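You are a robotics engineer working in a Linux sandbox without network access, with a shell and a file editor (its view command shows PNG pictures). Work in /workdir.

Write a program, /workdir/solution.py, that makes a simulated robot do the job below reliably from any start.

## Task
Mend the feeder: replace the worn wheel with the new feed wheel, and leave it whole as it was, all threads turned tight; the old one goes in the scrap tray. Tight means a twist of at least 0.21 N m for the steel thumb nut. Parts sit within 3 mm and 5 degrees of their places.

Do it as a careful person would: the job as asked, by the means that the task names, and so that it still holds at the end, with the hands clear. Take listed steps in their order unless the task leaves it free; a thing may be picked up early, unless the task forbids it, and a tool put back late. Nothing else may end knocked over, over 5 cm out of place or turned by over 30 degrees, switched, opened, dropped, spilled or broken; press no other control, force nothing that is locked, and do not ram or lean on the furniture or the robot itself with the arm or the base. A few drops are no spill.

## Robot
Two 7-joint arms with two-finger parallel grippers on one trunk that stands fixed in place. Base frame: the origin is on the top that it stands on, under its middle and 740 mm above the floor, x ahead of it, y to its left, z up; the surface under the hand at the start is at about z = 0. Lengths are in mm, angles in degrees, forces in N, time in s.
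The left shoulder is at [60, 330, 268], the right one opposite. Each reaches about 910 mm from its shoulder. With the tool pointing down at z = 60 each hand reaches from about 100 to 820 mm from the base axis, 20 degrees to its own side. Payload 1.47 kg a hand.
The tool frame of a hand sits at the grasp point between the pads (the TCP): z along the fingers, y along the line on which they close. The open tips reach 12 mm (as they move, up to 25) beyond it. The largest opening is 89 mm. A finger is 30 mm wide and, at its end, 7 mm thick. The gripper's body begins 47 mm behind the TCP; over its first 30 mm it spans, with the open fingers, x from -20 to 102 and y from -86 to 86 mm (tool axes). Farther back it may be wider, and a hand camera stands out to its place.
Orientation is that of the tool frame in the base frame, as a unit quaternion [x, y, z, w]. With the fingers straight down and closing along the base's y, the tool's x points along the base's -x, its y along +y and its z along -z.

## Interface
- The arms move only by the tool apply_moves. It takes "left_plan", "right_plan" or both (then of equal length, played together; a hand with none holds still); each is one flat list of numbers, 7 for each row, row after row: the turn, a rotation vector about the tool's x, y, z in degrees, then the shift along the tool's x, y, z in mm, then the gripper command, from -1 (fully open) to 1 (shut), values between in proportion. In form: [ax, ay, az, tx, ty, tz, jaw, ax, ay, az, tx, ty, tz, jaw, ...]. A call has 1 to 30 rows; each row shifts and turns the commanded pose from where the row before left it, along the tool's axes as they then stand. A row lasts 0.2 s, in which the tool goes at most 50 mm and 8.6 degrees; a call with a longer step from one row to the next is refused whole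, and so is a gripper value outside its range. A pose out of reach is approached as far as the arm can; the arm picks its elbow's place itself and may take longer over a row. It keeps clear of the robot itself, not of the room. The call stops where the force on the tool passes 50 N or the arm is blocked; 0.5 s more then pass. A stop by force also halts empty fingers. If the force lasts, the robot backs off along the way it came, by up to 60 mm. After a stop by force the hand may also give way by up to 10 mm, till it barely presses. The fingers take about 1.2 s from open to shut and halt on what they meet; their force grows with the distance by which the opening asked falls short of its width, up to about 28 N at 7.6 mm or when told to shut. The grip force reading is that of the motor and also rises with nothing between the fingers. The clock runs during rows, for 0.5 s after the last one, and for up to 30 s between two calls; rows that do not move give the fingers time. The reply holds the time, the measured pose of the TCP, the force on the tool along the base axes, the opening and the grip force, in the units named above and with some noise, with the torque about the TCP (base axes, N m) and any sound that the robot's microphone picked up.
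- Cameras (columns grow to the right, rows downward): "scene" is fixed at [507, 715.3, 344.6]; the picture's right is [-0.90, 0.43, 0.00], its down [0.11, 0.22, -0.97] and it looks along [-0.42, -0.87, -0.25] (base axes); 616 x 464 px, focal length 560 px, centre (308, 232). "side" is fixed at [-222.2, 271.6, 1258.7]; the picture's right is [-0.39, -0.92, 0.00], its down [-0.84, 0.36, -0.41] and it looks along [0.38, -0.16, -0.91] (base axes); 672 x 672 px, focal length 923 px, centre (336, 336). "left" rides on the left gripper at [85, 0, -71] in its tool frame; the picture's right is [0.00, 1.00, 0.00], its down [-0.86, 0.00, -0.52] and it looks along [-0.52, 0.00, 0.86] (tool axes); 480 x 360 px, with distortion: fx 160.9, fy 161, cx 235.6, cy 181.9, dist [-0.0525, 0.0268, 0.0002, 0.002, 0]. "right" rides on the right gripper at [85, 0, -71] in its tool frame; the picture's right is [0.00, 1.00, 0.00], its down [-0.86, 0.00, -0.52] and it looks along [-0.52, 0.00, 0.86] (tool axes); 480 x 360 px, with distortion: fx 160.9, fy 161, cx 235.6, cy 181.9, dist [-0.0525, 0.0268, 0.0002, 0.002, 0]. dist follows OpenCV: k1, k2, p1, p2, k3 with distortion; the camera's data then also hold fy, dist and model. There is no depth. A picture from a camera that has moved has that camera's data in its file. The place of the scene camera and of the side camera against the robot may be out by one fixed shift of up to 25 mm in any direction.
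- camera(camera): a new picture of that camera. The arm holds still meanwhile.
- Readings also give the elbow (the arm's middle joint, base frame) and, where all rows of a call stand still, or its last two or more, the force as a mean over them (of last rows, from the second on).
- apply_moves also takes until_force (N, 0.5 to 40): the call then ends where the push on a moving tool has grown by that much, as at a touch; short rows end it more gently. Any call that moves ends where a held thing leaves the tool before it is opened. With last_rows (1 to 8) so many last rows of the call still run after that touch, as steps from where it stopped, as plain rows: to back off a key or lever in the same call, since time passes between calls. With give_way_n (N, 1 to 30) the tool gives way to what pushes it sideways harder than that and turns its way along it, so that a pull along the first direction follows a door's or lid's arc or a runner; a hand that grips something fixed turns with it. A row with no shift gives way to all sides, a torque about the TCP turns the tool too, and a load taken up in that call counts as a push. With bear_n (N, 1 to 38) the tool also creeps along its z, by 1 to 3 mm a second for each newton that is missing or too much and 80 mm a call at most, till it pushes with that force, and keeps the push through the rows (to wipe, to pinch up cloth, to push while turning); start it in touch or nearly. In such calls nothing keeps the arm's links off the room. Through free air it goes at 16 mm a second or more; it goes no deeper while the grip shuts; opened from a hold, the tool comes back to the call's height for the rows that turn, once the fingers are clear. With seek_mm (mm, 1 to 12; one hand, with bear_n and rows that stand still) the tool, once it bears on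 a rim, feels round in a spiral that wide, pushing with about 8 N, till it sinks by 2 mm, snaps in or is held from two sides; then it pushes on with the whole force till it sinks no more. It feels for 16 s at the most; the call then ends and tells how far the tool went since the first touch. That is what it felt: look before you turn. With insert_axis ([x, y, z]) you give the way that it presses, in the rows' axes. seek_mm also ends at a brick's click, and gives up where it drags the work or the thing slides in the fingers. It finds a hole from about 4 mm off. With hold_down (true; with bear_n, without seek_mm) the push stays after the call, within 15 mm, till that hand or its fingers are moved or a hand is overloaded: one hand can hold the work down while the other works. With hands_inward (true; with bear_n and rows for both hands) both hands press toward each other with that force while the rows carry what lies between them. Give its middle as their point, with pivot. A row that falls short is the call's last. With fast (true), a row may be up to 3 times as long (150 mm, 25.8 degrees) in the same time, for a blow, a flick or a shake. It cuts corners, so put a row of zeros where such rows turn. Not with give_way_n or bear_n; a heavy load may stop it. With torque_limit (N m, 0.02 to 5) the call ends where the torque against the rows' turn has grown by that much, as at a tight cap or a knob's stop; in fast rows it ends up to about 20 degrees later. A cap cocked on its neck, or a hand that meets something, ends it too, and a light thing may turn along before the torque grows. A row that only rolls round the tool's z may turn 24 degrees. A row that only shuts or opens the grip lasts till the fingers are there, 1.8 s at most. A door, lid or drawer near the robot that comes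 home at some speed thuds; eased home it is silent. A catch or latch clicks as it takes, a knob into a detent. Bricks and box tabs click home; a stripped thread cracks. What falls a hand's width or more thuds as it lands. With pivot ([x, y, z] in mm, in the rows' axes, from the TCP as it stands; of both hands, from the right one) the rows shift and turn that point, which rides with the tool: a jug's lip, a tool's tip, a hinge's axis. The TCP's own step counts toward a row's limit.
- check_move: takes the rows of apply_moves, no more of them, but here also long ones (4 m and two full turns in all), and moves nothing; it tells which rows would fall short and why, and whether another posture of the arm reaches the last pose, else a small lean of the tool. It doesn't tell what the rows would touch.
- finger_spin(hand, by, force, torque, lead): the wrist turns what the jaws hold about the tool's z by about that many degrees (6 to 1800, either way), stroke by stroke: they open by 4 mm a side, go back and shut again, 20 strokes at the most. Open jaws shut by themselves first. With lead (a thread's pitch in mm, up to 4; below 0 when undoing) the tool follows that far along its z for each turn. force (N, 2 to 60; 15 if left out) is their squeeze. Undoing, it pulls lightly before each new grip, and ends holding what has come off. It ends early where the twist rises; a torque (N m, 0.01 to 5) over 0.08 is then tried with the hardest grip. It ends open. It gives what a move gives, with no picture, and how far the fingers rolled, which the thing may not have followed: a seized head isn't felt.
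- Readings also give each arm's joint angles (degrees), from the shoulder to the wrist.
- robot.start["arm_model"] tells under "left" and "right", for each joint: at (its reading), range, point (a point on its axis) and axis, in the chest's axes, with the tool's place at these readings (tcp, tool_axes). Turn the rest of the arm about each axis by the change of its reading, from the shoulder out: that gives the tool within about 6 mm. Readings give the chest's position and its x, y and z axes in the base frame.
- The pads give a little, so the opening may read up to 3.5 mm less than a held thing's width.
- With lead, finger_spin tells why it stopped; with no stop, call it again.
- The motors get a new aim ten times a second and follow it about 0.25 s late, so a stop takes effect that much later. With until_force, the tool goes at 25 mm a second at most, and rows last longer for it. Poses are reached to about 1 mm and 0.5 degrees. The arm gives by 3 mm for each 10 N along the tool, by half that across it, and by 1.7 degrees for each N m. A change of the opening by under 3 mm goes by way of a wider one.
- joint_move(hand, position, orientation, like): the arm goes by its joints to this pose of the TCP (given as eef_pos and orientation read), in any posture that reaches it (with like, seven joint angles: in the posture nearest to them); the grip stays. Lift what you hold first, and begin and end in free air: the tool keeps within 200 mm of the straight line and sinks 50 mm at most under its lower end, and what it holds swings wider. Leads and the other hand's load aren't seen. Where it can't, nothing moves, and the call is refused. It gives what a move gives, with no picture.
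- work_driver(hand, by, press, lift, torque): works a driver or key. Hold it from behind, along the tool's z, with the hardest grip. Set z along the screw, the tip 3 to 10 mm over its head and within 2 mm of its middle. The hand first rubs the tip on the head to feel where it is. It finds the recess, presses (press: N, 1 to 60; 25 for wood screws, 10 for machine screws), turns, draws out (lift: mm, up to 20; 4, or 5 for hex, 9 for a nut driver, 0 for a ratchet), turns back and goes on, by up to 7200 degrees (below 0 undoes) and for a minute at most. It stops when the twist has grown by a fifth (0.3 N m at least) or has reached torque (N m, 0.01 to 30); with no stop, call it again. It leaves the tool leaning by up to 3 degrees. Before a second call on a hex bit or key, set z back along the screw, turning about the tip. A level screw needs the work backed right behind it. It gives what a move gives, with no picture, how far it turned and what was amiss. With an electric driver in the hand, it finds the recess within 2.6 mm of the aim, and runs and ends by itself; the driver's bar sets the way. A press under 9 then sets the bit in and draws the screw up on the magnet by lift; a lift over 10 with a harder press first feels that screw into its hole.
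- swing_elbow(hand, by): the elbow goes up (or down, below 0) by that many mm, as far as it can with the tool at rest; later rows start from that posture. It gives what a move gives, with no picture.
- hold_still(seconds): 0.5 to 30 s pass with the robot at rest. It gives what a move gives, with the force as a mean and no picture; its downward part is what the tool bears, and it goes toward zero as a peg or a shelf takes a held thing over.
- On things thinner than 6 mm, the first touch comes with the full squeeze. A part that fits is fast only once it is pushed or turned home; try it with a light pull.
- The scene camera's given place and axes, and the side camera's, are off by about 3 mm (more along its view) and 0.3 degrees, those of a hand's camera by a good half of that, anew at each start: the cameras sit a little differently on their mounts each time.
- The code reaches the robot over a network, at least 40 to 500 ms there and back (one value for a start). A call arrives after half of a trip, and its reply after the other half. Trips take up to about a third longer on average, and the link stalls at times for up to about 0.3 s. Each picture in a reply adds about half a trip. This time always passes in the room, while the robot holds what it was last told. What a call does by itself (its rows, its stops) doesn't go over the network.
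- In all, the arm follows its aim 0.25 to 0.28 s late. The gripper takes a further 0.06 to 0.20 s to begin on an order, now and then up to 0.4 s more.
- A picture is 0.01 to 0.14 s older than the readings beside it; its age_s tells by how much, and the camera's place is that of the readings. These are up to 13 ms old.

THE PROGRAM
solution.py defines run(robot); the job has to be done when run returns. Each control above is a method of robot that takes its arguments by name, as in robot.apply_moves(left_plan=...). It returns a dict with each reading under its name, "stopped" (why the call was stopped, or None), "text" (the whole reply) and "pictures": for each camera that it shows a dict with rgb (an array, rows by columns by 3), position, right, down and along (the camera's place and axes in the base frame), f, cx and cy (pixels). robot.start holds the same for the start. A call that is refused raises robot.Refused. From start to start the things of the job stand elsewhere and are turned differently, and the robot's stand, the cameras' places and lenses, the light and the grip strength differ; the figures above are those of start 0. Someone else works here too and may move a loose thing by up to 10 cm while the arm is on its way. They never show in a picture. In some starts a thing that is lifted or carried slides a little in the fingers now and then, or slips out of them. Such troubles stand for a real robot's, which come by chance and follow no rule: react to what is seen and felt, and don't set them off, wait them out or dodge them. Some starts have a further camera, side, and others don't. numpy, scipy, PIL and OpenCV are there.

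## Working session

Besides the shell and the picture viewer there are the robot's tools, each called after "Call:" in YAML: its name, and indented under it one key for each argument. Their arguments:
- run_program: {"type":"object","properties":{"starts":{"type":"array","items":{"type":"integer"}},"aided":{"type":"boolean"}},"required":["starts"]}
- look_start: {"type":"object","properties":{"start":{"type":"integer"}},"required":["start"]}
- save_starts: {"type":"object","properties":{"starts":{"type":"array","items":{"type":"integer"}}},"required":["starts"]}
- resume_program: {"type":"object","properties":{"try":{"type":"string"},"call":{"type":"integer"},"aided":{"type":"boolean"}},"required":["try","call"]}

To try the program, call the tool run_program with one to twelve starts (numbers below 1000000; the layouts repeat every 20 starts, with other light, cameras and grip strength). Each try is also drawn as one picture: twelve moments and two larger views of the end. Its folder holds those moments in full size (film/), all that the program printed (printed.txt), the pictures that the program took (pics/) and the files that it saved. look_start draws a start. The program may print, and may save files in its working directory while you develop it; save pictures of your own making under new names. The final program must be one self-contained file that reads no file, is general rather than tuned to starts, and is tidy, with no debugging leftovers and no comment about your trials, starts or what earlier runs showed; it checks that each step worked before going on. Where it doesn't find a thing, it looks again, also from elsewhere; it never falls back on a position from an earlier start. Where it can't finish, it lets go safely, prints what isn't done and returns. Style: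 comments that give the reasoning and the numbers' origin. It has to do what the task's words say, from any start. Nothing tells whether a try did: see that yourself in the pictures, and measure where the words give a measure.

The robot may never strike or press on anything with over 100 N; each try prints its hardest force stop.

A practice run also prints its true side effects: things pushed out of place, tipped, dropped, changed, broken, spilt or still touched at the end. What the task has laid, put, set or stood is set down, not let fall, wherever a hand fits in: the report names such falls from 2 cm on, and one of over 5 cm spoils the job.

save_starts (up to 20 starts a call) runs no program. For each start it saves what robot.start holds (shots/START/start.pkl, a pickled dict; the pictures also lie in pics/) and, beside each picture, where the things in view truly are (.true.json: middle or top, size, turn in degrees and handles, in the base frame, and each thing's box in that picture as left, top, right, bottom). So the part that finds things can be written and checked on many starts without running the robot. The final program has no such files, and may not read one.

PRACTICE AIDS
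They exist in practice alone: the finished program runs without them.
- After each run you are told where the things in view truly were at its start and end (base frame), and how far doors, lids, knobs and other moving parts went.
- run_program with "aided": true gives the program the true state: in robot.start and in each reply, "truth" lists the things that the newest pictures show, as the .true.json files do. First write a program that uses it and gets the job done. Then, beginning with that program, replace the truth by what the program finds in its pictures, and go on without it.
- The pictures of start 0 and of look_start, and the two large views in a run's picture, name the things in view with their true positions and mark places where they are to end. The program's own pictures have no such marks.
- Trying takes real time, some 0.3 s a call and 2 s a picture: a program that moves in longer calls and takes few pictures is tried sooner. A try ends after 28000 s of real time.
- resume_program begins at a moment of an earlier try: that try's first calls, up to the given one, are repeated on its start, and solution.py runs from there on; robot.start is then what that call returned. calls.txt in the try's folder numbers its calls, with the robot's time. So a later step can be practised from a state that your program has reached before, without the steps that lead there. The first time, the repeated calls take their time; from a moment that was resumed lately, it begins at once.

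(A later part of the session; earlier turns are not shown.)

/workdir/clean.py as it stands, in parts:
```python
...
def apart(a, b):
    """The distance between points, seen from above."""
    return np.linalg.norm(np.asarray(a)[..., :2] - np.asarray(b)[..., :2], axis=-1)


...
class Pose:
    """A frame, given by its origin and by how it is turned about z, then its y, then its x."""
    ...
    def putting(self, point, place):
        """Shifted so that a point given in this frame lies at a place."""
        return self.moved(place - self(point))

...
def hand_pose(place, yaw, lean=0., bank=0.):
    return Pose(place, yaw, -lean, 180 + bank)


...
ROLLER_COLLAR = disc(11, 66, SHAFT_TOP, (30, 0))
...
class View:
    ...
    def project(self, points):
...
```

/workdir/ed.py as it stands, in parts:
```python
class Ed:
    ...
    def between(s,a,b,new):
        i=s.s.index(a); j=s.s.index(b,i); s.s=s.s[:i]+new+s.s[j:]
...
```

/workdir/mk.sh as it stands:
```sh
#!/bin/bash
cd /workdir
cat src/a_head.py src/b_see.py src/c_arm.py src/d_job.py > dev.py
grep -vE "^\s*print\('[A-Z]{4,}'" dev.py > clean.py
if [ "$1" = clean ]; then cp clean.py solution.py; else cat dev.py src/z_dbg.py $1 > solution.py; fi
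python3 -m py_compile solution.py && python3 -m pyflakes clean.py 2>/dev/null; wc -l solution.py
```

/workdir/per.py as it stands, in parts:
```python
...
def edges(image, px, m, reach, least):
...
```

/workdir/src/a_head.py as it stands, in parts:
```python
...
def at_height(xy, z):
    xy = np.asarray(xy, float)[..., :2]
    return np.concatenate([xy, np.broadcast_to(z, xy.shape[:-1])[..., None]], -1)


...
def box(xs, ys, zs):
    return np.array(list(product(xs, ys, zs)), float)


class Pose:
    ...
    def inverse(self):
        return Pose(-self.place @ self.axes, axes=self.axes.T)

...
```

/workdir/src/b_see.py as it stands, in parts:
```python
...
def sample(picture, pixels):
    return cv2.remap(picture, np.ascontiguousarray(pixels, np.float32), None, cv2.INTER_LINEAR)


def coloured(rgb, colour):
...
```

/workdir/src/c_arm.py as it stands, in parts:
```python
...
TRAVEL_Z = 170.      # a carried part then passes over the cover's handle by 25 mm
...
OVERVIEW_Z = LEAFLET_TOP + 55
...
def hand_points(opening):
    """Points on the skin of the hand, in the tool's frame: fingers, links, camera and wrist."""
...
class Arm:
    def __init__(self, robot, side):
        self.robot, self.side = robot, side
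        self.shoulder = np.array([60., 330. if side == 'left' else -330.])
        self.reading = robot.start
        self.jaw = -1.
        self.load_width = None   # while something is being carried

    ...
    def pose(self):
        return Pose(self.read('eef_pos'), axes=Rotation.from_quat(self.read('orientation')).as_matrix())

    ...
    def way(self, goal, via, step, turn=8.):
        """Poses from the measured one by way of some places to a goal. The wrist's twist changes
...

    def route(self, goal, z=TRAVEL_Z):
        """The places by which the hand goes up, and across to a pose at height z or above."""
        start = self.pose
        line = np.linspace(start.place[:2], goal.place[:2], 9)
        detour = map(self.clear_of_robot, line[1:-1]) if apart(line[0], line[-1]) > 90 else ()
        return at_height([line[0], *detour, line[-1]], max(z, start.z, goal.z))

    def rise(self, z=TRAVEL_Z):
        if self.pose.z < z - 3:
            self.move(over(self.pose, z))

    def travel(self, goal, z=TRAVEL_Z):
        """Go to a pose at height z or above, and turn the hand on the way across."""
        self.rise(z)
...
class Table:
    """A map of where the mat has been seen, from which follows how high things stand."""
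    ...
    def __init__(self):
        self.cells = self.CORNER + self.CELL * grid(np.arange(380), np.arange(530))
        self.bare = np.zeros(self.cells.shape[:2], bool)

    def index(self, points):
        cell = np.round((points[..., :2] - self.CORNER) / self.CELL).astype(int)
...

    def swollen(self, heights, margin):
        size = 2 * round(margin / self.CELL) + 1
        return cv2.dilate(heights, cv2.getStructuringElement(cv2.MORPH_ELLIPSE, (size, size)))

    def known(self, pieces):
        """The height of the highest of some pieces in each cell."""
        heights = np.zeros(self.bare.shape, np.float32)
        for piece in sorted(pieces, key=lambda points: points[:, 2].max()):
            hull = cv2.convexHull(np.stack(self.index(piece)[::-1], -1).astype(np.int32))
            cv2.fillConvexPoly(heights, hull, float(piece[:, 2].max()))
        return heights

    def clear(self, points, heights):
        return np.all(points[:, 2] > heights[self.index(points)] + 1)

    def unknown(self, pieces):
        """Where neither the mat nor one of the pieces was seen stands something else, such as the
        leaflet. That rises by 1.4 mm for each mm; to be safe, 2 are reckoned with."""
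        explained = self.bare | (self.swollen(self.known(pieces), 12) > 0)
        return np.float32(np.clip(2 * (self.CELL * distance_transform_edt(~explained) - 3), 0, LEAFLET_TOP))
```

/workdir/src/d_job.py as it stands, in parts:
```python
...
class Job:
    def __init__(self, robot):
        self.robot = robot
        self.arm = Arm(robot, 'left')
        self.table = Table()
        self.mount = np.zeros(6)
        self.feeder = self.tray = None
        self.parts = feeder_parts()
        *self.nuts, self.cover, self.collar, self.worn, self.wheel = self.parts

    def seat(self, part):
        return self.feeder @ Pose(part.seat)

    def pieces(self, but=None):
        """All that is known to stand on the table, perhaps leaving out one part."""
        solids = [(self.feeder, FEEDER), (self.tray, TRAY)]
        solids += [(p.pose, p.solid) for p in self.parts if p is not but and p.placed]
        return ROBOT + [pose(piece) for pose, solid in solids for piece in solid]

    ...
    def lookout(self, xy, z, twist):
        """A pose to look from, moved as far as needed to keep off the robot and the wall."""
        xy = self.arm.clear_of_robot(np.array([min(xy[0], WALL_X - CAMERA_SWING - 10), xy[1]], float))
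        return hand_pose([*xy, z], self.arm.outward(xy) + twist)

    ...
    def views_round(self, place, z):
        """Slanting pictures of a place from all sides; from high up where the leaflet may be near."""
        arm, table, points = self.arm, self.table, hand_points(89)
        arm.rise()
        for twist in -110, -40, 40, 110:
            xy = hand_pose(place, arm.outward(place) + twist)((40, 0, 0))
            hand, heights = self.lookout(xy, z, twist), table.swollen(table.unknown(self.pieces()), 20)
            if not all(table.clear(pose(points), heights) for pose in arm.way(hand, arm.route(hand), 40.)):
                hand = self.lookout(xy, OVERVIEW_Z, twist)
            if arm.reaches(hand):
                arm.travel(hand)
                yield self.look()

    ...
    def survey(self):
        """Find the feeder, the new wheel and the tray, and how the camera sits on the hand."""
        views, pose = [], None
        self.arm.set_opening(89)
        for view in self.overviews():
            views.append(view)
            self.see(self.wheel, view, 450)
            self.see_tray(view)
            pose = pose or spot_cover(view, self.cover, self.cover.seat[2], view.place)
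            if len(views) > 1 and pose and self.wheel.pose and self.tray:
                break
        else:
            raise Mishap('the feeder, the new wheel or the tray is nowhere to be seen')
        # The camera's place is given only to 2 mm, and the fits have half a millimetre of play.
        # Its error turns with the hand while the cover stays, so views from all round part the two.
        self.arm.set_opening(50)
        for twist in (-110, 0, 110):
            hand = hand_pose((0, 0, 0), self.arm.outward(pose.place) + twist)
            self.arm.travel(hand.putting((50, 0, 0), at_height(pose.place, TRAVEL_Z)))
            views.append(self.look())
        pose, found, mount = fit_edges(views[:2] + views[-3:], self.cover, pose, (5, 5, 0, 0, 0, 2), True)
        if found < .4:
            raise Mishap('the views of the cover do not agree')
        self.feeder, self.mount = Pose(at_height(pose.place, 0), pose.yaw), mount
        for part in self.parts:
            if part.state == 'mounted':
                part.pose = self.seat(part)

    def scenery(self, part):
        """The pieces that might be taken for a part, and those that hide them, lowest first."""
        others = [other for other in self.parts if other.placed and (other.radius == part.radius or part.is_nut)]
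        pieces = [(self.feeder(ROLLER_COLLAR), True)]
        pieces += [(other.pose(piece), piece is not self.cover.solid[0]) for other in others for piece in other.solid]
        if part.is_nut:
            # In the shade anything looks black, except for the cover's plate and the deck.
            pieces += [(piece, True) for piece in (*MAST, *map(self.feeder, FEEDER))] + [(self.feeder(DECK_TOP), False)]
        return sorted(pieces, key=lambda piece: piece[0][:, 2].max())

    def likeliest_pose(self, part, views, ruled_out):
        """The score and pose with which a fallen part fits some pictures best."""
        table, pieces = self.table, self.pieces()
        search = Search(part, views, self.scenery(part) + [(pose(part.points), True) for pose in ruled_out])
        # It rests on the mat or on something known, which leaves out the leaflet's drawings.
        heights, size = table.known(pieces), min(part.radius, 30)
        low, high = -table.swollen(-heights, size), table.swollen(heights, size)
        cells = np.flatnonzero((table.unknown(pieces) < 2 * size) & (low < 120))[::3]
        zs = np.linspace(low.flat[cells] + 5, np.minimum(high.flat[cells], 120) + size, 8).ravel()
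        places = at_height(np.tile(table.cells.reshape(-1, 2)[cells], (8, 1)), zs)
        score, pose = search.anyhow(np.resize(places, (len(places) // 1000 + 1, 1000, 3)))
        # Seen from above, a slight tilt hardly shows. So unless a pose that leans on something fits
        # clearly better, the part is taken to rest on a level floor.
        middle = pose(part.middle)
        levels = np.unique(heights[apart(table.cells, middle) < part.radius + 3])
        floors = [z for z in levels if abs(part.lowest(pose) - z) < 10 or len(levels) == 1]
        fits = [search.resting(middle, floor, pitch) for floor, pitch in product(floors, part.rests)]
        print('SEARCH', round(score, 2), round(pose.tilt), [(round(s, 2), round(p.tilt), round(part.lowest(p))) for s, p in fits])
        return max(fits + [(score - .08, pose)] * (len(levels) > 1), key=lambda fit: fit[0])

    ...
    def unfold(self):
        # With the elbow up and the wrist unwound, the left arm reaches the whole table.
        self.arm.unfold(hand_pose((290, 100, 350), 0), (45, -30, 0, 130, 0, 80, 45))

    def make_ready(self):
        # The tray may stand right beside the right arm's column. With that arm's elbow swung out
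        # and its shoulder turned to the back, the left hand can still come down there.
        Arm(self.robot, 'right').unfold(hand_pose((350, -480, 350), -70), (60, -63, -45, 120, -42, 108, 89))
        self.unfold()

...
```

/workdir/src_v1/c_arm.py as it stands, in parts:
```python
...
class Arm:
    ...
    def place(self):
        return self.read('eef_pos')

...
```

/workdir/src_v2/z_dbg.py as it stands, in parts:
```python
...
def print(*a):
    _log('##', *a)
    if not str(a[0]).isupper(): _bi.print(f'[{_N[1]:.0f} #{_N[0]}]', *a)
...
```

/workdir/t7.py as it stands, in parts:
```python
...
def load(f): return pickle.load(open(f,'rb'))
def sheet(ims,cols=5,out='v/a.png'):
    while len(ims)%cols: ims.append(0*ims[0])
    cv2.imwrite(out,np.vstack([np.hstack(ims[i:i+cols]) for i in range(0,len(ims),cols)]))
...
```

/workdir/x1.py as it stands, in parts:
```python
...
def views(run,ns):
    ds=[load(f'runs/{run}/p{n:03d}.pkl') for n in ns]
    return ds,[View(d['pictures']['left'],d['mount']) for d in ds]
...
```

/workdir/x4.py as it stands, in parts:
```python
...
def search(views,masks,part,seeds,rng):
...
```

```bash
cd /workdir; ls runs | tail -30; cat t7.py; cat x1.py; cat x5.py; cat y5.py; cat y6.py; cat ed.py; cat x7.py
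```

```text
022_start68
023_start43
023_start45
023_start46
023_start47
023_start49
023_start50
023_start51
023_start52
023_start53
023_start55
023_start56
023_start57
024_start53
025_start60
025_start63
025_start66
025_start71
025_start73
025_start74
025_start76
025_start77
026_start80
026_start83
026_start86
026_start91
026_start93
026_start94
026_start96
026_start97
import pickle,glob,json,time,sys
exec(open('dev.py').read())
np.set_printoptions(precision=2,suppress=True,linewidth=200)
PARTS=feeder_parts(); nut,_,cover,collar,worn,wheel=PARTS
BY={'steel thumb nut':nut,'feeder cover':cover,'brass collar':collar,'worn wheel':worn,'feed wheel':wheel}
def load(f): return pickle.load(open(f,'rb'))
def sheet(ims,cols=5,out='v/a.png'):
    while len(ims)%cols: ims.append(0*ims[0])
    cv2.imwrite(out,np.vstack([np.hstack(ims[i:i+cols]) for i in range(0,len(ims),cols)]))
def crop(v,c,half,name='',pts=(),size=240,mask=None):
    c=v.project(np.array(c,float)).astype(int); x0,y0=np.clip(c-half,0,(480-2*half,360-2*half)); k=size/(2*half)
    im=np.clip(v.rgb[y0:y0+2*half,x0:x0+2*half,::-1]**.7*255,0,255).astype(np.uint8)
    if mask: im=im.copy(); im[coloured(v.rgb,mask)[y0:y0+2*half,x0:x0+2*half],0]=200
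    im=cv2.resize(im,(size,size),interpolation=cv2.INTER_CUBIC)
    for p in pts: cv2.circle(im,tuple(((p-[x0,y0]+.5)*k).astype(int).tolist()),1,(255,0,255),-1)
    cv2.putText(im,name,(2,12),0,.4,(255,255,255)); return im
from t7 import *
import re
def triples(run):
    """(picture numbers, part name) for each LOCATE in a log"""
    pics=[];out=[]
    for l in open(f'runs/{run}/log.txt'):
        m=re.search(r'(\S+) PIC (\d+)',l)
        if m: pics.append((m.group(1),int(m.group(2))))
        m=re.match(r'## LOCATE (.*?) \[',l)
        if m: out.append((m.group(1),[n for w,n in pics[-3:]]))
    return out
def views(run,ns):
    ds=[load(f'runs/{run}/p{n:03d}.pkl') for n in ns]
    return ds,[View(d['pictures']['left'],d['mount']) for d in ds]
if __name__=='__main__':
    ims=[]
    for name,ns in triples('023_start57')[:6]:
        ds,vs=views('023_start57',ns)
        t=[t for t in ds[0]['truth'] if 'nut' in t['name'] and t['centre'][2]<50][0]
        print(t)
        for v in vs: ims.append(crop(v,t['centre'],24,f"tilt {t['tilt']}"))
        for v in vs: ims.append(crop(v,t['centre'],24,'',mask='black'))
    sheet(ims,6)
from x1 import *
import x1,builtins
C=load('v/cases.pkl'); sel=sys.argv[1] if len(sys.argv)>1 else ''
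def setup(run,ns,name):
    ds,vs=views(run,ns); d=ds[0]
    job=Job.__new__(Job); job.parts=PARTS; job.table=Table(); job.table.bare=load(f'runs/{run}/end.pkl')['bare']
    *job.nuts,job.cover,job.collar,job.worn,job.wheel=PARTS
    P=lambda q: q and Pose(q[0],axes=q[1])
    job.feeder,job.tray=P(d['feeder']),P(d['tray'])
    for p,(s,q) in zip(PARTS,d['parts']): p.state,p.pose=s,P(q)
    return job,vs,next(p for p in PARTS if p.name==name),d
import t7
LOG=[]
t7.print=lambda *a: LOG.append(' '.join(map(str,a[1:])).replace('np.float32','').replace('np.float64',''))
if __name__=='__main__':
  for run,name,ns,t,key in C:
    if sel not in name: continue
    job,vs,part,d=setup(run,ns,name); t0=time.time()
    s,pose=job.likeliest_pose(part,vs,[])
    c=pose((0,0,part.points[:,2].max()/2))
    print(run[2:3],run[-2:],name[-6:],ns[0],'' if key[3] else 'far',t and np.array(t['centre']).astype(int),t and t['tilt'],'|','%.2f'%s,'t%.0f'%pose.tilt,t and (c-t['centre']).round(1) if t else c.round(),'%.0fs'%(time.time()-t0),LOG[-1],flush=True)
from x5 import *
import re
NAME={'first thumb nut':'steel thumb nut','second thumb nut':'steel thumb nut','cover':'feeder cover','collar':'brass collar','worn wheel':'worn wheel','feed wheel':'feed wheel'}
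def groups(run):
    pics=[];out=[]
    for l in open(f'runs/{run}/log.txt'):
        m=re.search(r'(\S+) PIC (\d+)',l)
        if m:
            w=m.group(1)
            if 'locate' in w: pics.append((w,int(m.group(2))))
        m=re.match(r'## LOCATE (.*?) \[',l)
        if m:
            o=[n for w,n in pics if 'overviews' in w]; r=[n for w,n in pics if 'views_round' in w][-4:]
            if len(o)>=6: out.append((m.group(1),o[-6:],'over'))
            out.append((m.group(1),r,'round')); pics=[]
    return out
def cases2(pat):
    out=[]
    for run in sorted(glob.glob(pat)):
        run=run[5:]
        for name,ns,kind in groups(run):
            ds=[load(f'runs/{run}/p{n:03d}.pkl') for n in ns]; d=ds[0]
            F=Pose(d['feeder'][0],axes=d['feeder'][1]); idx=[p.name for p in PARTS].index(name)
            others=[np.array(q[1][0]) for i,q in enumerate(d['parts']) if i!=idx and q[1] and q[0]!='lost' and PARTS[i].colour==PARTS[idx].colour]+[F((30,0,0))]*(name=='collar')
            ts=[t for e in ds for t in e.get('truth',[]) if t['name']==NAME[name] and all(apart(t['centre'],o)>4 for o in others)]
            if not ts: continue
            ts.sort(key=lambda t:apart(t['centre'],d['pose'][0])); t=ts[0]
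            mid=np.mean([e['pose'][0] for e in ds],0)
            near=apart(t['centre'],mid)<150
            key=(name,tuple(np.round(np.array(t['centre'])/8)),t['tilt'],near,kind,None if near or kind=='over' else tuple(np.round(mid[:2]/100)))
            if key in [o[4] for o in out if o[0]==run]: continue
            out.append((run,name,ns,t,key))
    return out
if __name__=='__main__':
    C2=cases2('runs/02[5-9]_*')+cases2('runs/0[3-9]*'); pickle.dump(C2,open('v/cases2.pkl','wb')); print(len(C2))
from x5 import *
C=load(sys.argv[2] if len(sys.argv)>2 else 'v/cases2.pkl')
for run,name,ns,t,key in C:
    if not name.endswith(sel): continue
    job,vs,part,d=setup(run,ns,name); t0=time.time()
    s,pose=job.likeliest_pose(part,vs,[])
    c=pose((0,0,part.points[:,2].max()/2))
    print(run[1:3],run[-2:],name[-6:],ns[0],len(ns),'' if key[3] else 'far',t and np.array(t['centre']).astype(int),t and t['tilt'],'|','%.2f'%s,'t%.0f'%pose.tilt,t and (c-t['centre']).round(1) if t else c.round(),'%.0fs'%(time.time()-t0),LOG[-1][:90],flush=True)
class Ed:
    def __init__(s,f): s.f='/workdir/src/'+f; s.s=open(s.f).read()
    def __enter__(s): return s
    def __call__(s,a,b):
        assert s.s.count(a)==1,(s.s.count(a),a)
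        s.s=s.s.replace(a,b)
    def between(s,a,b,new):
        i=s.s.index(a); j=s.s.index(b,i); s.s=s.s[:i]+new+s.s[j:]
    def __exit__(s,t,*a):
        if t is None: open(s.f,'w').write(s.s)
from x5 import *
def room_table(job,part,options,opening=None):
    table=job.table; hand=hand_points(opening or part.opening)
    K=table.known(job.pieces(part)); U=table.unknown(job.pieces())
    out=[]
    maps={m:(table.swollen(K,m),table.swollen(U,m)) for m in (0,2.5,5,12)}
    for cost,pose in options:
        pts=np.vstack([over(pose,pose.z+up)(hand) for up in ((0,20,50) if pose.lean<-5 else (0,))]); c=table.index(pts)
        r={m:(int((pts[:,2]<k[c]+1).sum()),int((pts[:,2]<u[c]+1).sum())) for m,(k,u) in maps.items()}
        out.append((cost,pose,r))
    return out,K,U
if __name__=='__main__':
    job,vs,part,d=setup('023_start53',[12],'feed wheel')
    job.arm=Arm.__new__(Arm); job.arm.shoulder=np.array([60.,330.])
    job.worn.state='lost'
    print(part.state,part.pose.place,part.pose.yaw)
    out,K,U=room_table(job,part,job.grips(part))
    for cost,pose,r in out:
        if sum(r[0])<25: print('%.1f'%cost,'yaw %.0f tw %.0f lean %.0f'%(pose.yaw,job.arm.twist(pose),pose.lean),r)
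    im=np.dstack([K,U,job.table.bare*80]).astype(np.uint8)[::-1,::-1]
    cv2.imwrite('v/a.png',cv2.resize(im,None,fx=2,fy=2,interpolation=cv2.INTER_NEAREST))
```

```bash
cd /workdir; ./mk.sh; cat > l1.py <<'E'
from x1 import *
runs=sorted(glob.glob('runs/02[3-6]_*'))
ims=[]
seen=set()
for r in runs:
    L=int(r.split('start')[1])%20
    if L in seen: continue
    seen.add(L)
    ds,vs=views(r[5:],[1,2])
    t=[t for d in ds for t in d['truth'] if t['name']=='leaflet']
    print(r,L,t[0] if t else None)
    for v in vs: ims.append(cv2.resize((np.clip(v.rgb[:285,:,::-1],0,1)*255).astype(np.uint8),None,fx=.6,fy=.6))
sheet(ims,6)
E
python3 l1.py
```

```text
1555 solution.py
runs/023_start43 3 {'name': 'leaflet', 'centre': [432.0, 118.0, 133.0], 'size': [420.0, 193.0, 265.0], 'yaw': -95.0, 'tilt': 0, 'foot_top_z': [0.0, 265.0]}
runs/023_start45 5 {'name': 'leaflet', 'centre': [553.0, 225.0, 133.0], 'size': [420.0, 193.0, 265.0], 'yaw': -75.0, 'tilt': 0, 'foot_top_z': [0.0, 265.0]}
runs/023_start46 6 {'name': 'leaflet', 'centre': [524.0, 127.0, 133.0], 'size': [420.0, 193.0, 265.0], 'yaw': -91.0, 'tilt': 0, 'foot_top_z': [0.0, 265.0]}
runs/023_start47 7 {'name': 'leaflet', 'centre': [533.0, 129.0, 133.0], 'size': [420.0, 193.0, 265.0], 'yaw': -92.0, 'tilt': 0, 'foot_top_z': [0.0, 265.0]}
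runs/023_start49 9 {'name': 'leaflet', 'centre': [535.0, 146.0, 133.0], 'size': [420.0, 193.0, 265.0], 'yaw': -101.0, 'tilt': 0, 'foot_top_z': [0.0, 265.0]}
runs/023_start50 10 {'name': 'leaflet', 'centre': [533.0, 237.0, 133.0], 'size': [420.0, 193.0, 265.0], 'yaw': -86.0, 'tilt': 0, 'foot_top_z': [0.0, 265.0]}
runs/023_start51 11 {'name': 'leaflet', 'centre': [596.0, -81.0, 133.0], 'size': [420.0, 193.0, 265.0], 'yaw': -97.0, 'tilt': 0, 'foot_top_z': [0.0, 265.0]}
runs/023_start52 12 {'name': 'leaflet', 'centre': [562.0, 158.0, 133.0], 'size': [420.0, 193.0, 265.0], 'yaw': -89.0, 'tilt': 0, 'foot_top_z': [0.0, 265.0]}
runs/023_start53 13 {'name': 'leaflet', 'centre': [425.0, 129.0, 133.0], 'size': [420.0, 193.0, 265.0], 'yaw': -94.0, 'tilt': 0, 'foot_top_z': [0.0, 265.0]}
runs/023_start55 15 {'name': 'leaflet', 'centre': [519.0, 61.0, 133.0], 'size': [420.0, 193.0, 265.0], 'yaw': -105.0, 'tilt': 0, 'foot_top_z': [0.0, 265.0]}
runs/023_start56 16 {'name': 'leaflet', 'centre': [583.0, 133.0, 133.0], 'size': [420.0, 193.0, 265.0], 'yaw': -91.0, 'tilt': 0, 'foot_top_z': [0.0, 265.0]}
runs/023_start57 17 {'name': 'leaflet', 'centre': [613.0, 191.0, 133.0], 'size': [420.0, 193.0, 265.0], 'yaw': -98.0, 'tilt': 0, 'foot_top_z': [0.0, 265.0]}
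runs/025_start60 0 {'name': 'leaflet', 'centre': [493.0, 121.0, 133.0], 'size': [420.0, 193.0, 265.0], 'yaw': -86.0, 'tilt': 0, 'foot_top_z': [0.0, 265.0]}
runs/025_start74 14 {'name': 'leaflet', 'centre': [531.0, 273.0, 133.0], 'size': [420.0, 193.0, 265.0], 'yaw': -88.0, 'tilt': 0, 'foot_top_z': [0.0, 265.0]}
```

View /workdir/v/a.png

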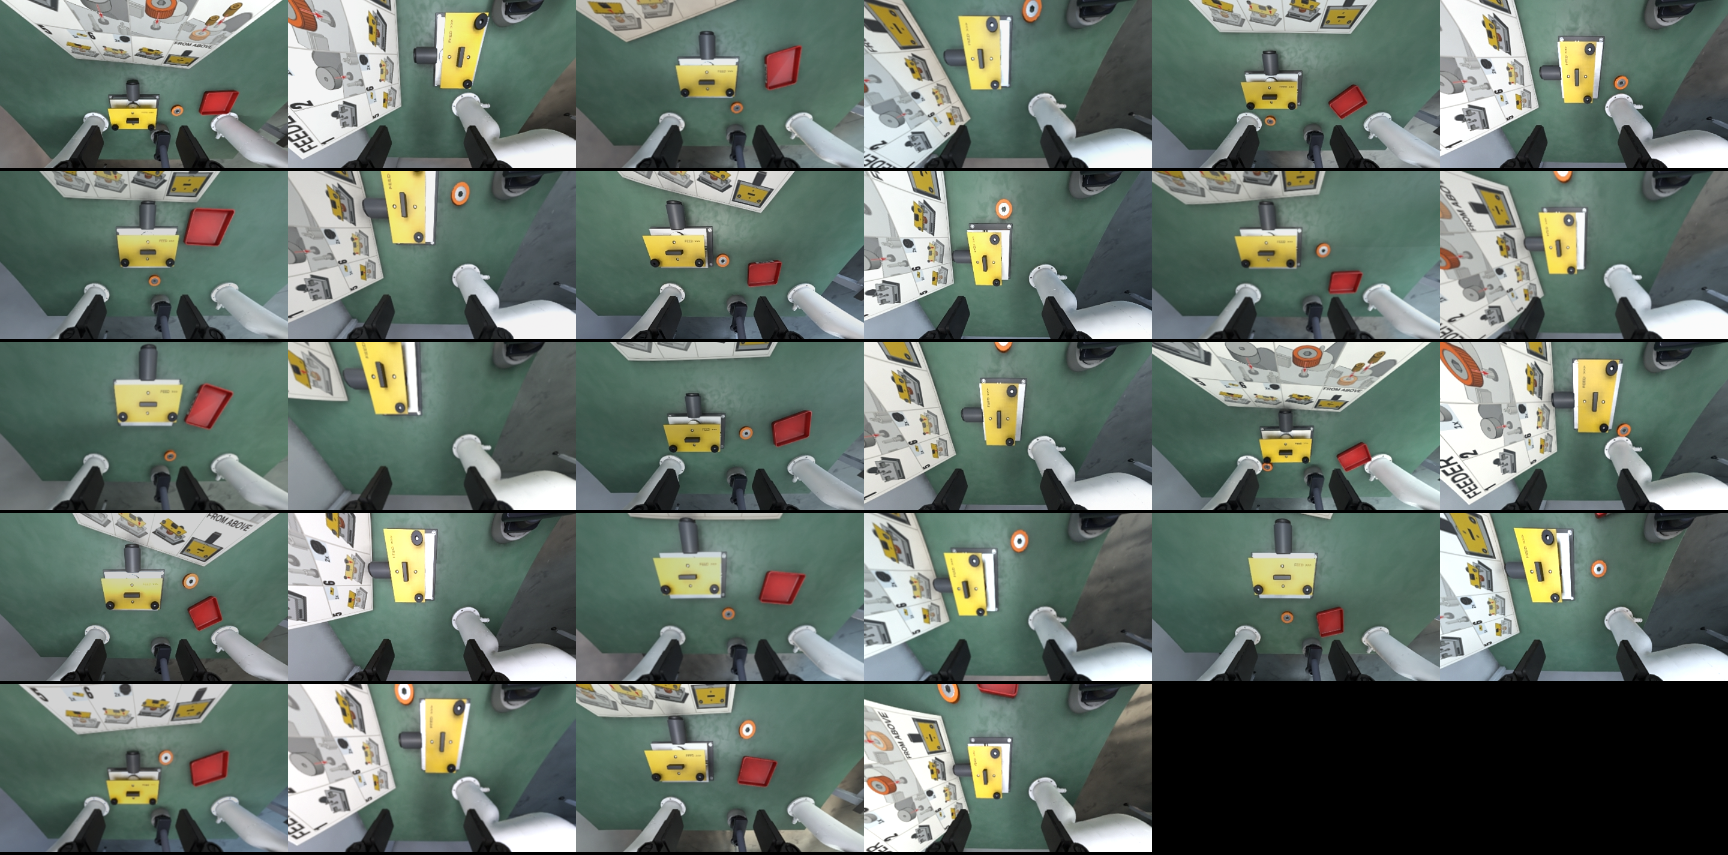

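View /workdir/start0/pics/000_scene.png

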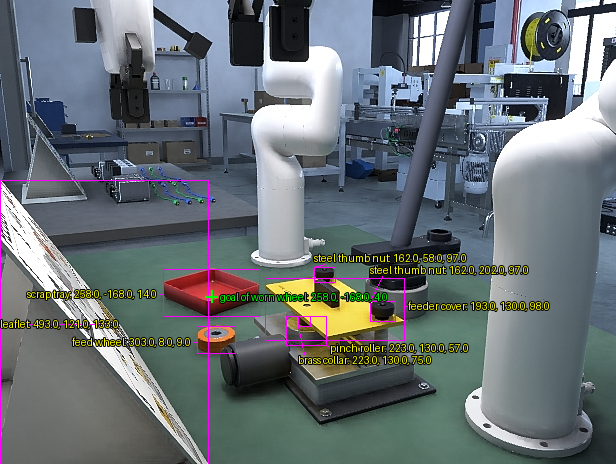

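```bash
cd /workdir; cat > l2.py <<'E'
from x1 import *
ims=[]
for r,ns in (('023_start43',[1,2]),('023_start53',[1,2]),('025_start60',[1,2]),('023_start55',[1,2])):
    ds,vs=views(r,ns)
    t=[t for d in ds for t in d['truth'] if t['name']=='leaflet'][0]
    P=Pose([*t['centre'][:2],0],t['yaw']+90)
    for v in vs:
        im=(np.clip(v.rgb[:285,:,::-1],0,1)*255).astype(np.uint8).copy()
        for run,col in ((96.5,(255,0,255)),(134,(0,0,255)),(193,(255,0,0))):
            for s in (1,-1):
                pts=P(np.linspace((-96.5,210*s,0),(-96.5+run,210*s,265),30))
                for p in v.project(pts): cv2.circle(im,tuple(p.round().astype(int).tolist()),1,col,-1)
        for p in v.project(P(np.linspace((-96.5,210,0),(-96.5,-210,0),30))): cv2.circle(im,tuple(p.round().astype(int).tolist()),1,(0,255,255),-1)
        ims.append(im)
sheet(ims,4)
E
python3 l2.py
```

```text
(no output)
```

View /workdir/v/a.png

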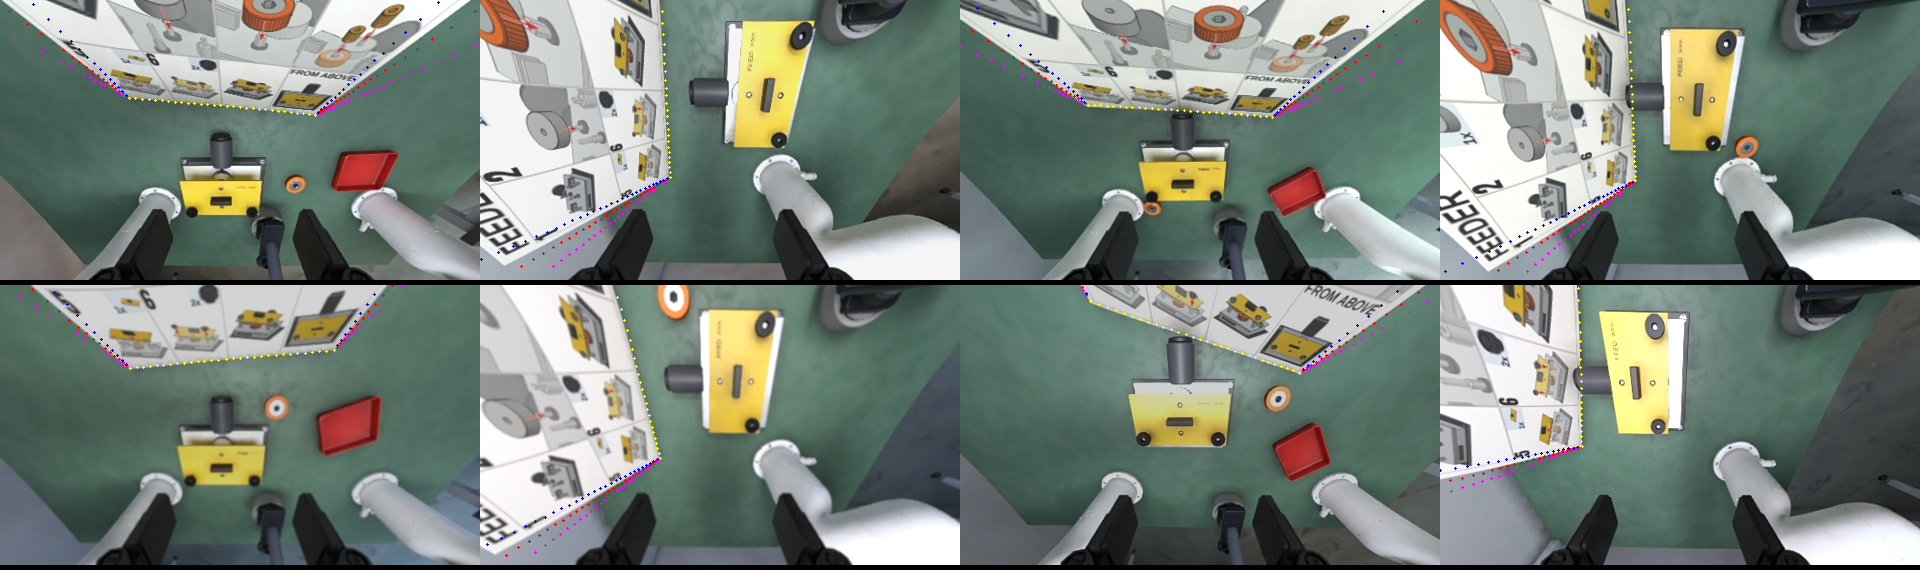

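```bash
cd /workdir; cat > e40.py <<'E'
from ed import Ed
with Ed('a_head.py') as e:
    e("LEAFLET_TOP = 265.\n", """# The leaflet stands loose behind the motor and leans back. Its frame has the origin in the middle
# of its lower edge and x to the back.
LEAFLET_LENGTH, LEAFLET_TOP, LEAFLET_SLOPE = 420., 265., np.tan(np.radians(60))
""")
with Ed('b_see.py') as e:
    e("class Search:", '''def on_leaflet(ys, zs):
    return np.array([(z / LEAFLET_SLOPE, y, z) for y, z in product(ys, zs)])


def spot_leaflet(views, feeder):
    """The leaflet's pose: that in which the mat ends along its lower and its sloping edges."""
    mats = [np.float32(coloured(view.rgb, 'mat')) for view in views]

    def rim(inset):
        end = LEAFLET_LENGTH / 2 - inset
        lower = on_leaflet(np.linspace(-end, end, 15), (0,)) + (inset, 0, 0)
        return np.vstack([lower, on_leaflet((-end, end), range(20, 120, 20))])

    # Guesses of x, y and yaw: first coarse ones all over the room behind the motor, then fine ones.
    best = np.array([*feeder((200, 0, 0))[:2], 0])
    for steps, inset in ((10, 25, 3), 16), ((2, 5, .5), 4):
        guesses = best + steps * box(range(-9, 10), range(-12, 13), range(-8, 9))
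        axes, scores = Rotation.from_euler('Z', guesses[:, 2:], degrees=True).as_matrix(), 0
        for sign, (view, mat) in product((1, -1), zip(views, mats)):
            points = at_height(guesses, 0)[:, None] + rim(-sign * inset) @ axes.transpose(0, 2, 1)
            scores += sign * sample(mat, view.project(points)).sum(1)
        best = guesses[scores > scores.max() - 1].mean(0)
    return Pose(at_height(best, 0), best[2])


class Search:''')
E
python3 e40.py; ./mk.sh; cat > l3.py <<'E'
from x1 import *
runs=sorted(glob.glob('runs/02[0-6]_*'))
for r in runs:
    L=int(r.split('start')[1])%20
    try:
        ns=[int(m.group(1)) for l in open(r+'/log.txt') for m in [re.search(r'survey\S* PIC (\d+)',l)] if m]
        ds,vs=views(r[5:],ns)
        d=load(f'{r}/p{ns[-1]+1:03d}.pkl')
    except Exception as ex: print(r,'skip'); continue
    t=[t for d in ds for t in d.get('truth',[]) if t['name']=='leaflet']
    if not t: continue
    t=t[0]
    P=Pose([*t['centre'][:2],0],t['yaw']+90)@Pose((-96.5,0,0))
    c=[t for d in ds for t in d.get('truth',[]) if t['name']=='feeder cover'][0]
    F=Pose([*c['centre'][:2],0],0)
    t0=time.time(); p=spot_leaflet(vs,F)
    print(r[5:],L,len(ns),F.inverse()(P.place)[:2],round(P.yaw),'err',(P.inverse()(p.place))[:2],round(p.yaw-P.yaw,1),'%.1fs'%(time.time()-t0))
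E
python3 l3.py
```

```text
1582 solution.py
runs/020_start41 skip
021_start43 3 5 [192.87  -3.59] -5 err [0.82 3.67] -0.8 0.7s
021_start46 6 5 [184.51 -51.32] -1 err [0.8  1.33] 0.0 0.7s
021_start53 13 5 [135.74   5.73] -4 err [-0.03  4.28] 0.5 0.7s
021_start54 14 5 [141.56  39.63] 2 err [-0.72 -4.61] 0.2 0.8s
022_start61 1 5 [150.69  55.9 ] 9 err [ 4.32 -6.66] -0.5 0.7s
022_start62 2 5 [170.24 -70.6 ] 16 err [-0.75 -1.76] 0.3 0.8s
022_start64 4 5 [139.72  15.21] -17 err [ 0.01 -0.22] 0.2 0.7s
022_start68 8 5 [156.22 -36.76] 7 err [-0.    1.77] -1.2 0.9s
023_start43 3 5 [192.87  -3.59] -5 err [0.82 3.67] -0.8 1.2s
023_start45 5 5 [166.79  70.02] 15 err [-2.7  0.7] 0.2 0.7s
023_start46 6 5 [184.51 -51.32] -1 err [ 0.82 -0.34] 0.2 0.7s
023_start47 7 5 [143.56  52.37] -2 err [ 0.52 -2.35] 0.5 0.7s
023_start49 9 5 [147.27 -65.59] -11 err [ 0.58 -2.68] 0.2 0.8s
023_start50 10 5 [143.74  50.27] 4 err [ 0.25 -0.29] -0.8 0.9s
023_start51 11 5 [ 157.22 -149.24] -7 err [ 1.36 -0.6 ] 0.0 1.0s
023_start52 12 5 [222.51 -23.68] 1 err [5.49 0.26] 0.2 0.8s
023_start53 13 5 [135.74   5.73] -4 err [-1.13  0.86] 0.5 1.2s
023_start55 15 5 [132.79 -44.02] -15 err [-2.12 -1.58] 0.0 0.8s
023_start56 16 5 [143.51 -45.32] -1 err [-0.19  0.31] 0.2 0.8s
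023_start57 17 5 [174.44  74.43] -8 err [ 1.27 -2.61] 0.2 0.7s
runs/024_start53 skip
025_start60 0 5 [203.74 -15.73] 4 err [-1.68  0.85] 0.0 0.9s
025_start63 3 5 [192.87  -3.59] -5 err [-2.88  0.01] 0.0 1.0s
025_start66 6 5 [184.51 -51.32] -1 err [0.46 1.32] 0.0 0.7s
025_start71 11 5 [ 157.22 -149.24] -7 err [0.91 3.12] -0.5 0.9s
025_start73 13 5 [135.74   5.73] -4 err [-1.68 -0.85] 0.3 0.8s
025_start74 14 5 [141.56  39.63] 2 err [-2.6  -1.21] 0.2 1.0s
025_start76 16 5 [144.51 -46.32] -1 err [1.46 1.34] 0.0 0.8s
025_start77 17 5 [174.44  74.43] -8 err [1.47 0.78] 0.0 0.8s
026_start80 0 5 [203.74 -15.73] 4 err [2.66 5.56] 0.0 0.9s
026_start83 3 5 [192.87  -3.59] -5 err [-2.95  0.84] 0.0 0.8s
026_start86 6 5 [184.51 -51.32] -1 err [-1.2  1.3] 0.0 0.7s
026_start91 11 5 [ 157.22 -149.24] -7 err [ 2.19 -0.5 ] -0.8 0.9s
026_start93 13 5 [135.74   5.73] -4 err [-1.68 -0.85] 0.5 1.2s
026_start94 14 5 [141.56  39.63] 2 err [ 0.37 -2.15] 0.2 0.8s
026_start96 16 5 [143.51 -45.32] -1 err [1.96 1.6 ] 0.2 0.7s
026_start97 17 5 [174.44  74.43] -8 err [-0.17 -1.97] 0.5 0.8s
```

```bash
cd /workdir; cat > e41.py <<'E'
from ed import Ed
with Ed('c_arm.py') as e:
    e("""    def __init__(self, robot, side):
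        self.robot, self.side = robot, side
""", """    def __init__(self, robot, side, table):
        self.robot, self.side, self.table = robot, side, table
""")
    e.between('    def route(self, goal', '    def rise(self', '''    def route(self, goal, z=TRAVEL_Z):
        """The places by which the hand goes up, and across to a pose at height z or above; over
        the leaflet if that is in the way."""
        start, table, hand = self.pose, self.table, hand_points(89)
        line = np.linspace(start.place[:2], goal.place[:2], 9)
        detour = map(self.clear_of_robot, line[1:-1]) if apart(line[0], line[-1]) > 90 else ()
        route = at_height([line[0], *detour, line[-1]], max(z, start.z, goal.z))
        heights = table.swollen(table.leaflet, 10)
        if not all(table.clear(pose(hand), heights) for pose in self.way(goal.putting((0, 0, 0), route[-1]), route, 40.)):
            route[:, 2] = max(route[0, 2], OVERVIEW_Z)
        return route

''')
    e("""        self.bare = np.zeros(self.cells.shape[:2], bool)
""", """        self.bare = np.zeros(self.cells.shape[:2], bool)
        self.leaflet = np.zeros(self.bare.shape, np.float32)
""")
    e("""    def swollen(self, heights""", """    def note_leaflet(self, pose):
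        \"\"\"What is behind it is out of bounds too. Its pose is good to 5 mm.\"\"\"
        x, y, _ = np.moveaxis(pose.inverse()(at_height(self.cells, 0)), -1, 0)
        self.leaflet[:] = np.clip(LEAFLET_SLOPE * (x + 3), 0, LEAFLET_TOP) * (np.abs(y) < LEAFLET_LENGTH / 2 + 5)

    def swollen(self, heights""")
    e.between('    def unknown(self, pieces):', '\n\n\n', '''    def unknown(self, pieces):
        """Heights to reckon with besides those of some pieces. Where neither they nor the mat were
        seen stands something else, which is taken to rise by 2 mm for each mm."""
        explained = self.bare | (self.swollen(self.known(pieces), 12) > 0) | (self.leaflet > 0)
        return np.float32(np.clip(2 * (self.CELL * distance_transform_edt(~explained) - 3), self.leaflet, LEAFLET_TOP))''')
with Ed('d_job.py') as e:
    e("""        self.arm = Arm(robot, 'left')
        self.table = Table()
""", """        self.table = Table()
        self.arm = Arm(robot, 'left', self.table)
""")
    e("self.feeder = self.tray = None", "self.feeder = self.tray = self.leaflet = None")
    e("Arm(self.robot, 'right').unfold(hand_pose((350, -480, 350), -70), (60, -63, -45, 120, -42, 108, 89))",
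      "right = Arm(self.robot, 'right', self.table)\n        right.unfold(hand_pose((350, -480, 350), -70), (60, -63, -45, 120, -42, 108, 89))")
    e("""            hand, heights = self.lookout(xy, z, twist), table.swollen(table.unknown(self.pieces()), 20)
            if not all(table.clear(pose(points), heights) for pose in arm.way(hand, arm.route(hand), 40.)):
""", """            hand = self.lookout(xy, z, twist)
            if not table.clear(hand(points), table.swollen(table.unknown(self.pieces()), 20)):
""")
    e('"""Find the feeder, the new wheel and the tray, and how the camera sits on the hand."""',
      '"""Find the feeder, the new wheel, the tray and the leaflet, and how the camera sits on the hand."""')
    e("""        for part in self.parts:
            if part.state == 'mounted':
                part.pose = self.seat(part)
""", """        self.leaflet = spot_leaflet(views, self.feeder)
        self.table.note_leaflet(self.leaflet)
        for part in self.parts:
            if part.state == 'mounted':
                part.pose = self.seat(part)
""")
    e("""        pieces = [(self.feeder(ROLLER_COLLAR), True)]
""", """        pieces = [(self.feeder(ROLLER_COLLAR), True)]
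        # The leaflet has drawings of all the parts. It goes in strips, as some may be behind the camera.
        ys = np.linspace(-LEAFLET_LENGTH / 2, LEAFLET_LENGTH / 2, 8)
        pieces += [(self.leaflet(on_leaflet(strip, (5, 130))), True) for strip in zip(ys, ys[1:])]
""")
    e("        # It rests on the mat or on something known, which leaves out the leaflet's drawings.\n", "        # It rests on the mat or on something known.\n")
E
python3 e41.py; tail -c 600 src/c_arm.py; ./mk.sh; grep -n "DROP\|Trouble\|LOCATE\|SEARCH" runs/026_start97/log.txt | cut -c1-220
```

```text
s, hull, float(piece[:, 2].max()))
        return heights

    def clear(self, points, heights):
        return np.all(points[:, 2] > heights[self.index(points)] + 1)

    def unknown(self, pieces):
        """Heights to reckon with besides those of some pieces. Where neither they nor the mat were
        seen stands something else, which is taken to rise by 2 mm for each mm."""
        explained = self.bare | (self.swollen(self.known(pieces), 12) > 0) | (self.leaflet > 0)
        return np.float32(np.clip(2 * (self.CELL * distance_transform_edt(~explained) - 3), self.leaflet, LEAFLET_TOP))


1599 solution.py
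185:## DROP collar [ -8.12 -41.59 137.  ]
187:## Trouble: the part slipped in the fingers.
202:## SEARCH 0.57 88 [(np.float64(0.37), 0, 43), (np.float64(0.51), 90, 42)]
203:## LOCATE collar [330.31  90.14  52.8 ] 90 11 0.51
212:## SEARCH 0.66 85 [(np.float64(0.46), 0, 43), (np.float64(0.66), 90, 42)]
213:## LOCATE collar [331.51  90.16  52.8 ] 90 -71 0.66
241:## SEARCH 0.83 171 [(np.float64(0.91), 0, 0), (np.float64(0.76), 90, -1)]
242:## LOCATE collar [370.83 -41.48   8.5 ] 0 0 0.91
285:## DROP feed wheel [-113.53   -3.23  138.4 ]
287:## Trouble: the part slipped in the fingers.
302:## SEARCH 0.71 177 [(np.float64(0.69), 0, 0), (np.float64(0.35), 90, -1), (np.float64(0.59), 0, 8), (np.float64(0.35), 90, 7)]
303:## LOCATE feed wheel [228.17 117.1    9.  ] 0 0 0.69
313:## SEARCH 0.77 1 [(np.float64(0.74), 0, 0), (np.float64(0.35), 90, -1), (np.float64(0.61), 0, 8), (np.float64(0.29), 90, 7)]
314:## LOCATE feed wheel [228.57 116.95   9.  ] 0 0 0.74
373:## DROP collar [  16.18 -127.67  137.  ]
375:## Trouble: the part slipped in the fingers.
390:## SEARCH 0.77 92 [(np.float64(0.6), 0, 0), (np.float64(0.77), 90, -1)]
391:## LOCATE collar [395.32   2.73   9.8 ] 90 10 0.77
401:## SEARCH 0.8 95 [(np.float64(0.65), 0, 0), (np.float64(0.79), 90, -1)]
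402:## LOCATE collar [395.21   3.1    9.8 ] 90 6 0.79
410:## Trouble: the fingers did not close on the collar.
425:## SEARCH 0.79 94 [(np.float64(0.66), 0, 0), (np.float64(0.78), 90, -1)]
426:## LOCATE collar [391.53   5.17   9.8 ] 90 22 0.78
434:## Trouble: the fingers did not close on the collar.
449:## SEARCH 0.79 86 [(np.float64(0.63), 0, 0), (np.float64(0.78), 90, -1), (np.float64(0.51), 0, 8), (np.float64(0.46), 90, 7)]
450:## LOCATE collar [394.27   8.22   9.8 ] 90 -179 0.78
459:## Trouble: the fingers did not close on the collar.
474:## SEARCH 0.79 93 [(np.float64(0.66), 0, 0), (np.float64(0.79), 90, -1), (np.float64(0.51), 0, 8), (np.float64(0.55), 90, 7)]
475:## LOCATE collar [389.55   8.08   9.8 ] 90 3 0.79
484:## Trouble: the fingers did not close on the collar.
499:## SEARCH 0.8 93 [(np.float64(0.66), 0, 0), (np.float64(0.79), 90, -1), (np.float64(0.5), 0, 8), (np.float64(0.53), 90, 7)]
500:## LOCATE collar [383.18   8.62   9.8 ] 90 -179 0.79
507:## Trouble: the fingers did not close on the collar.
```

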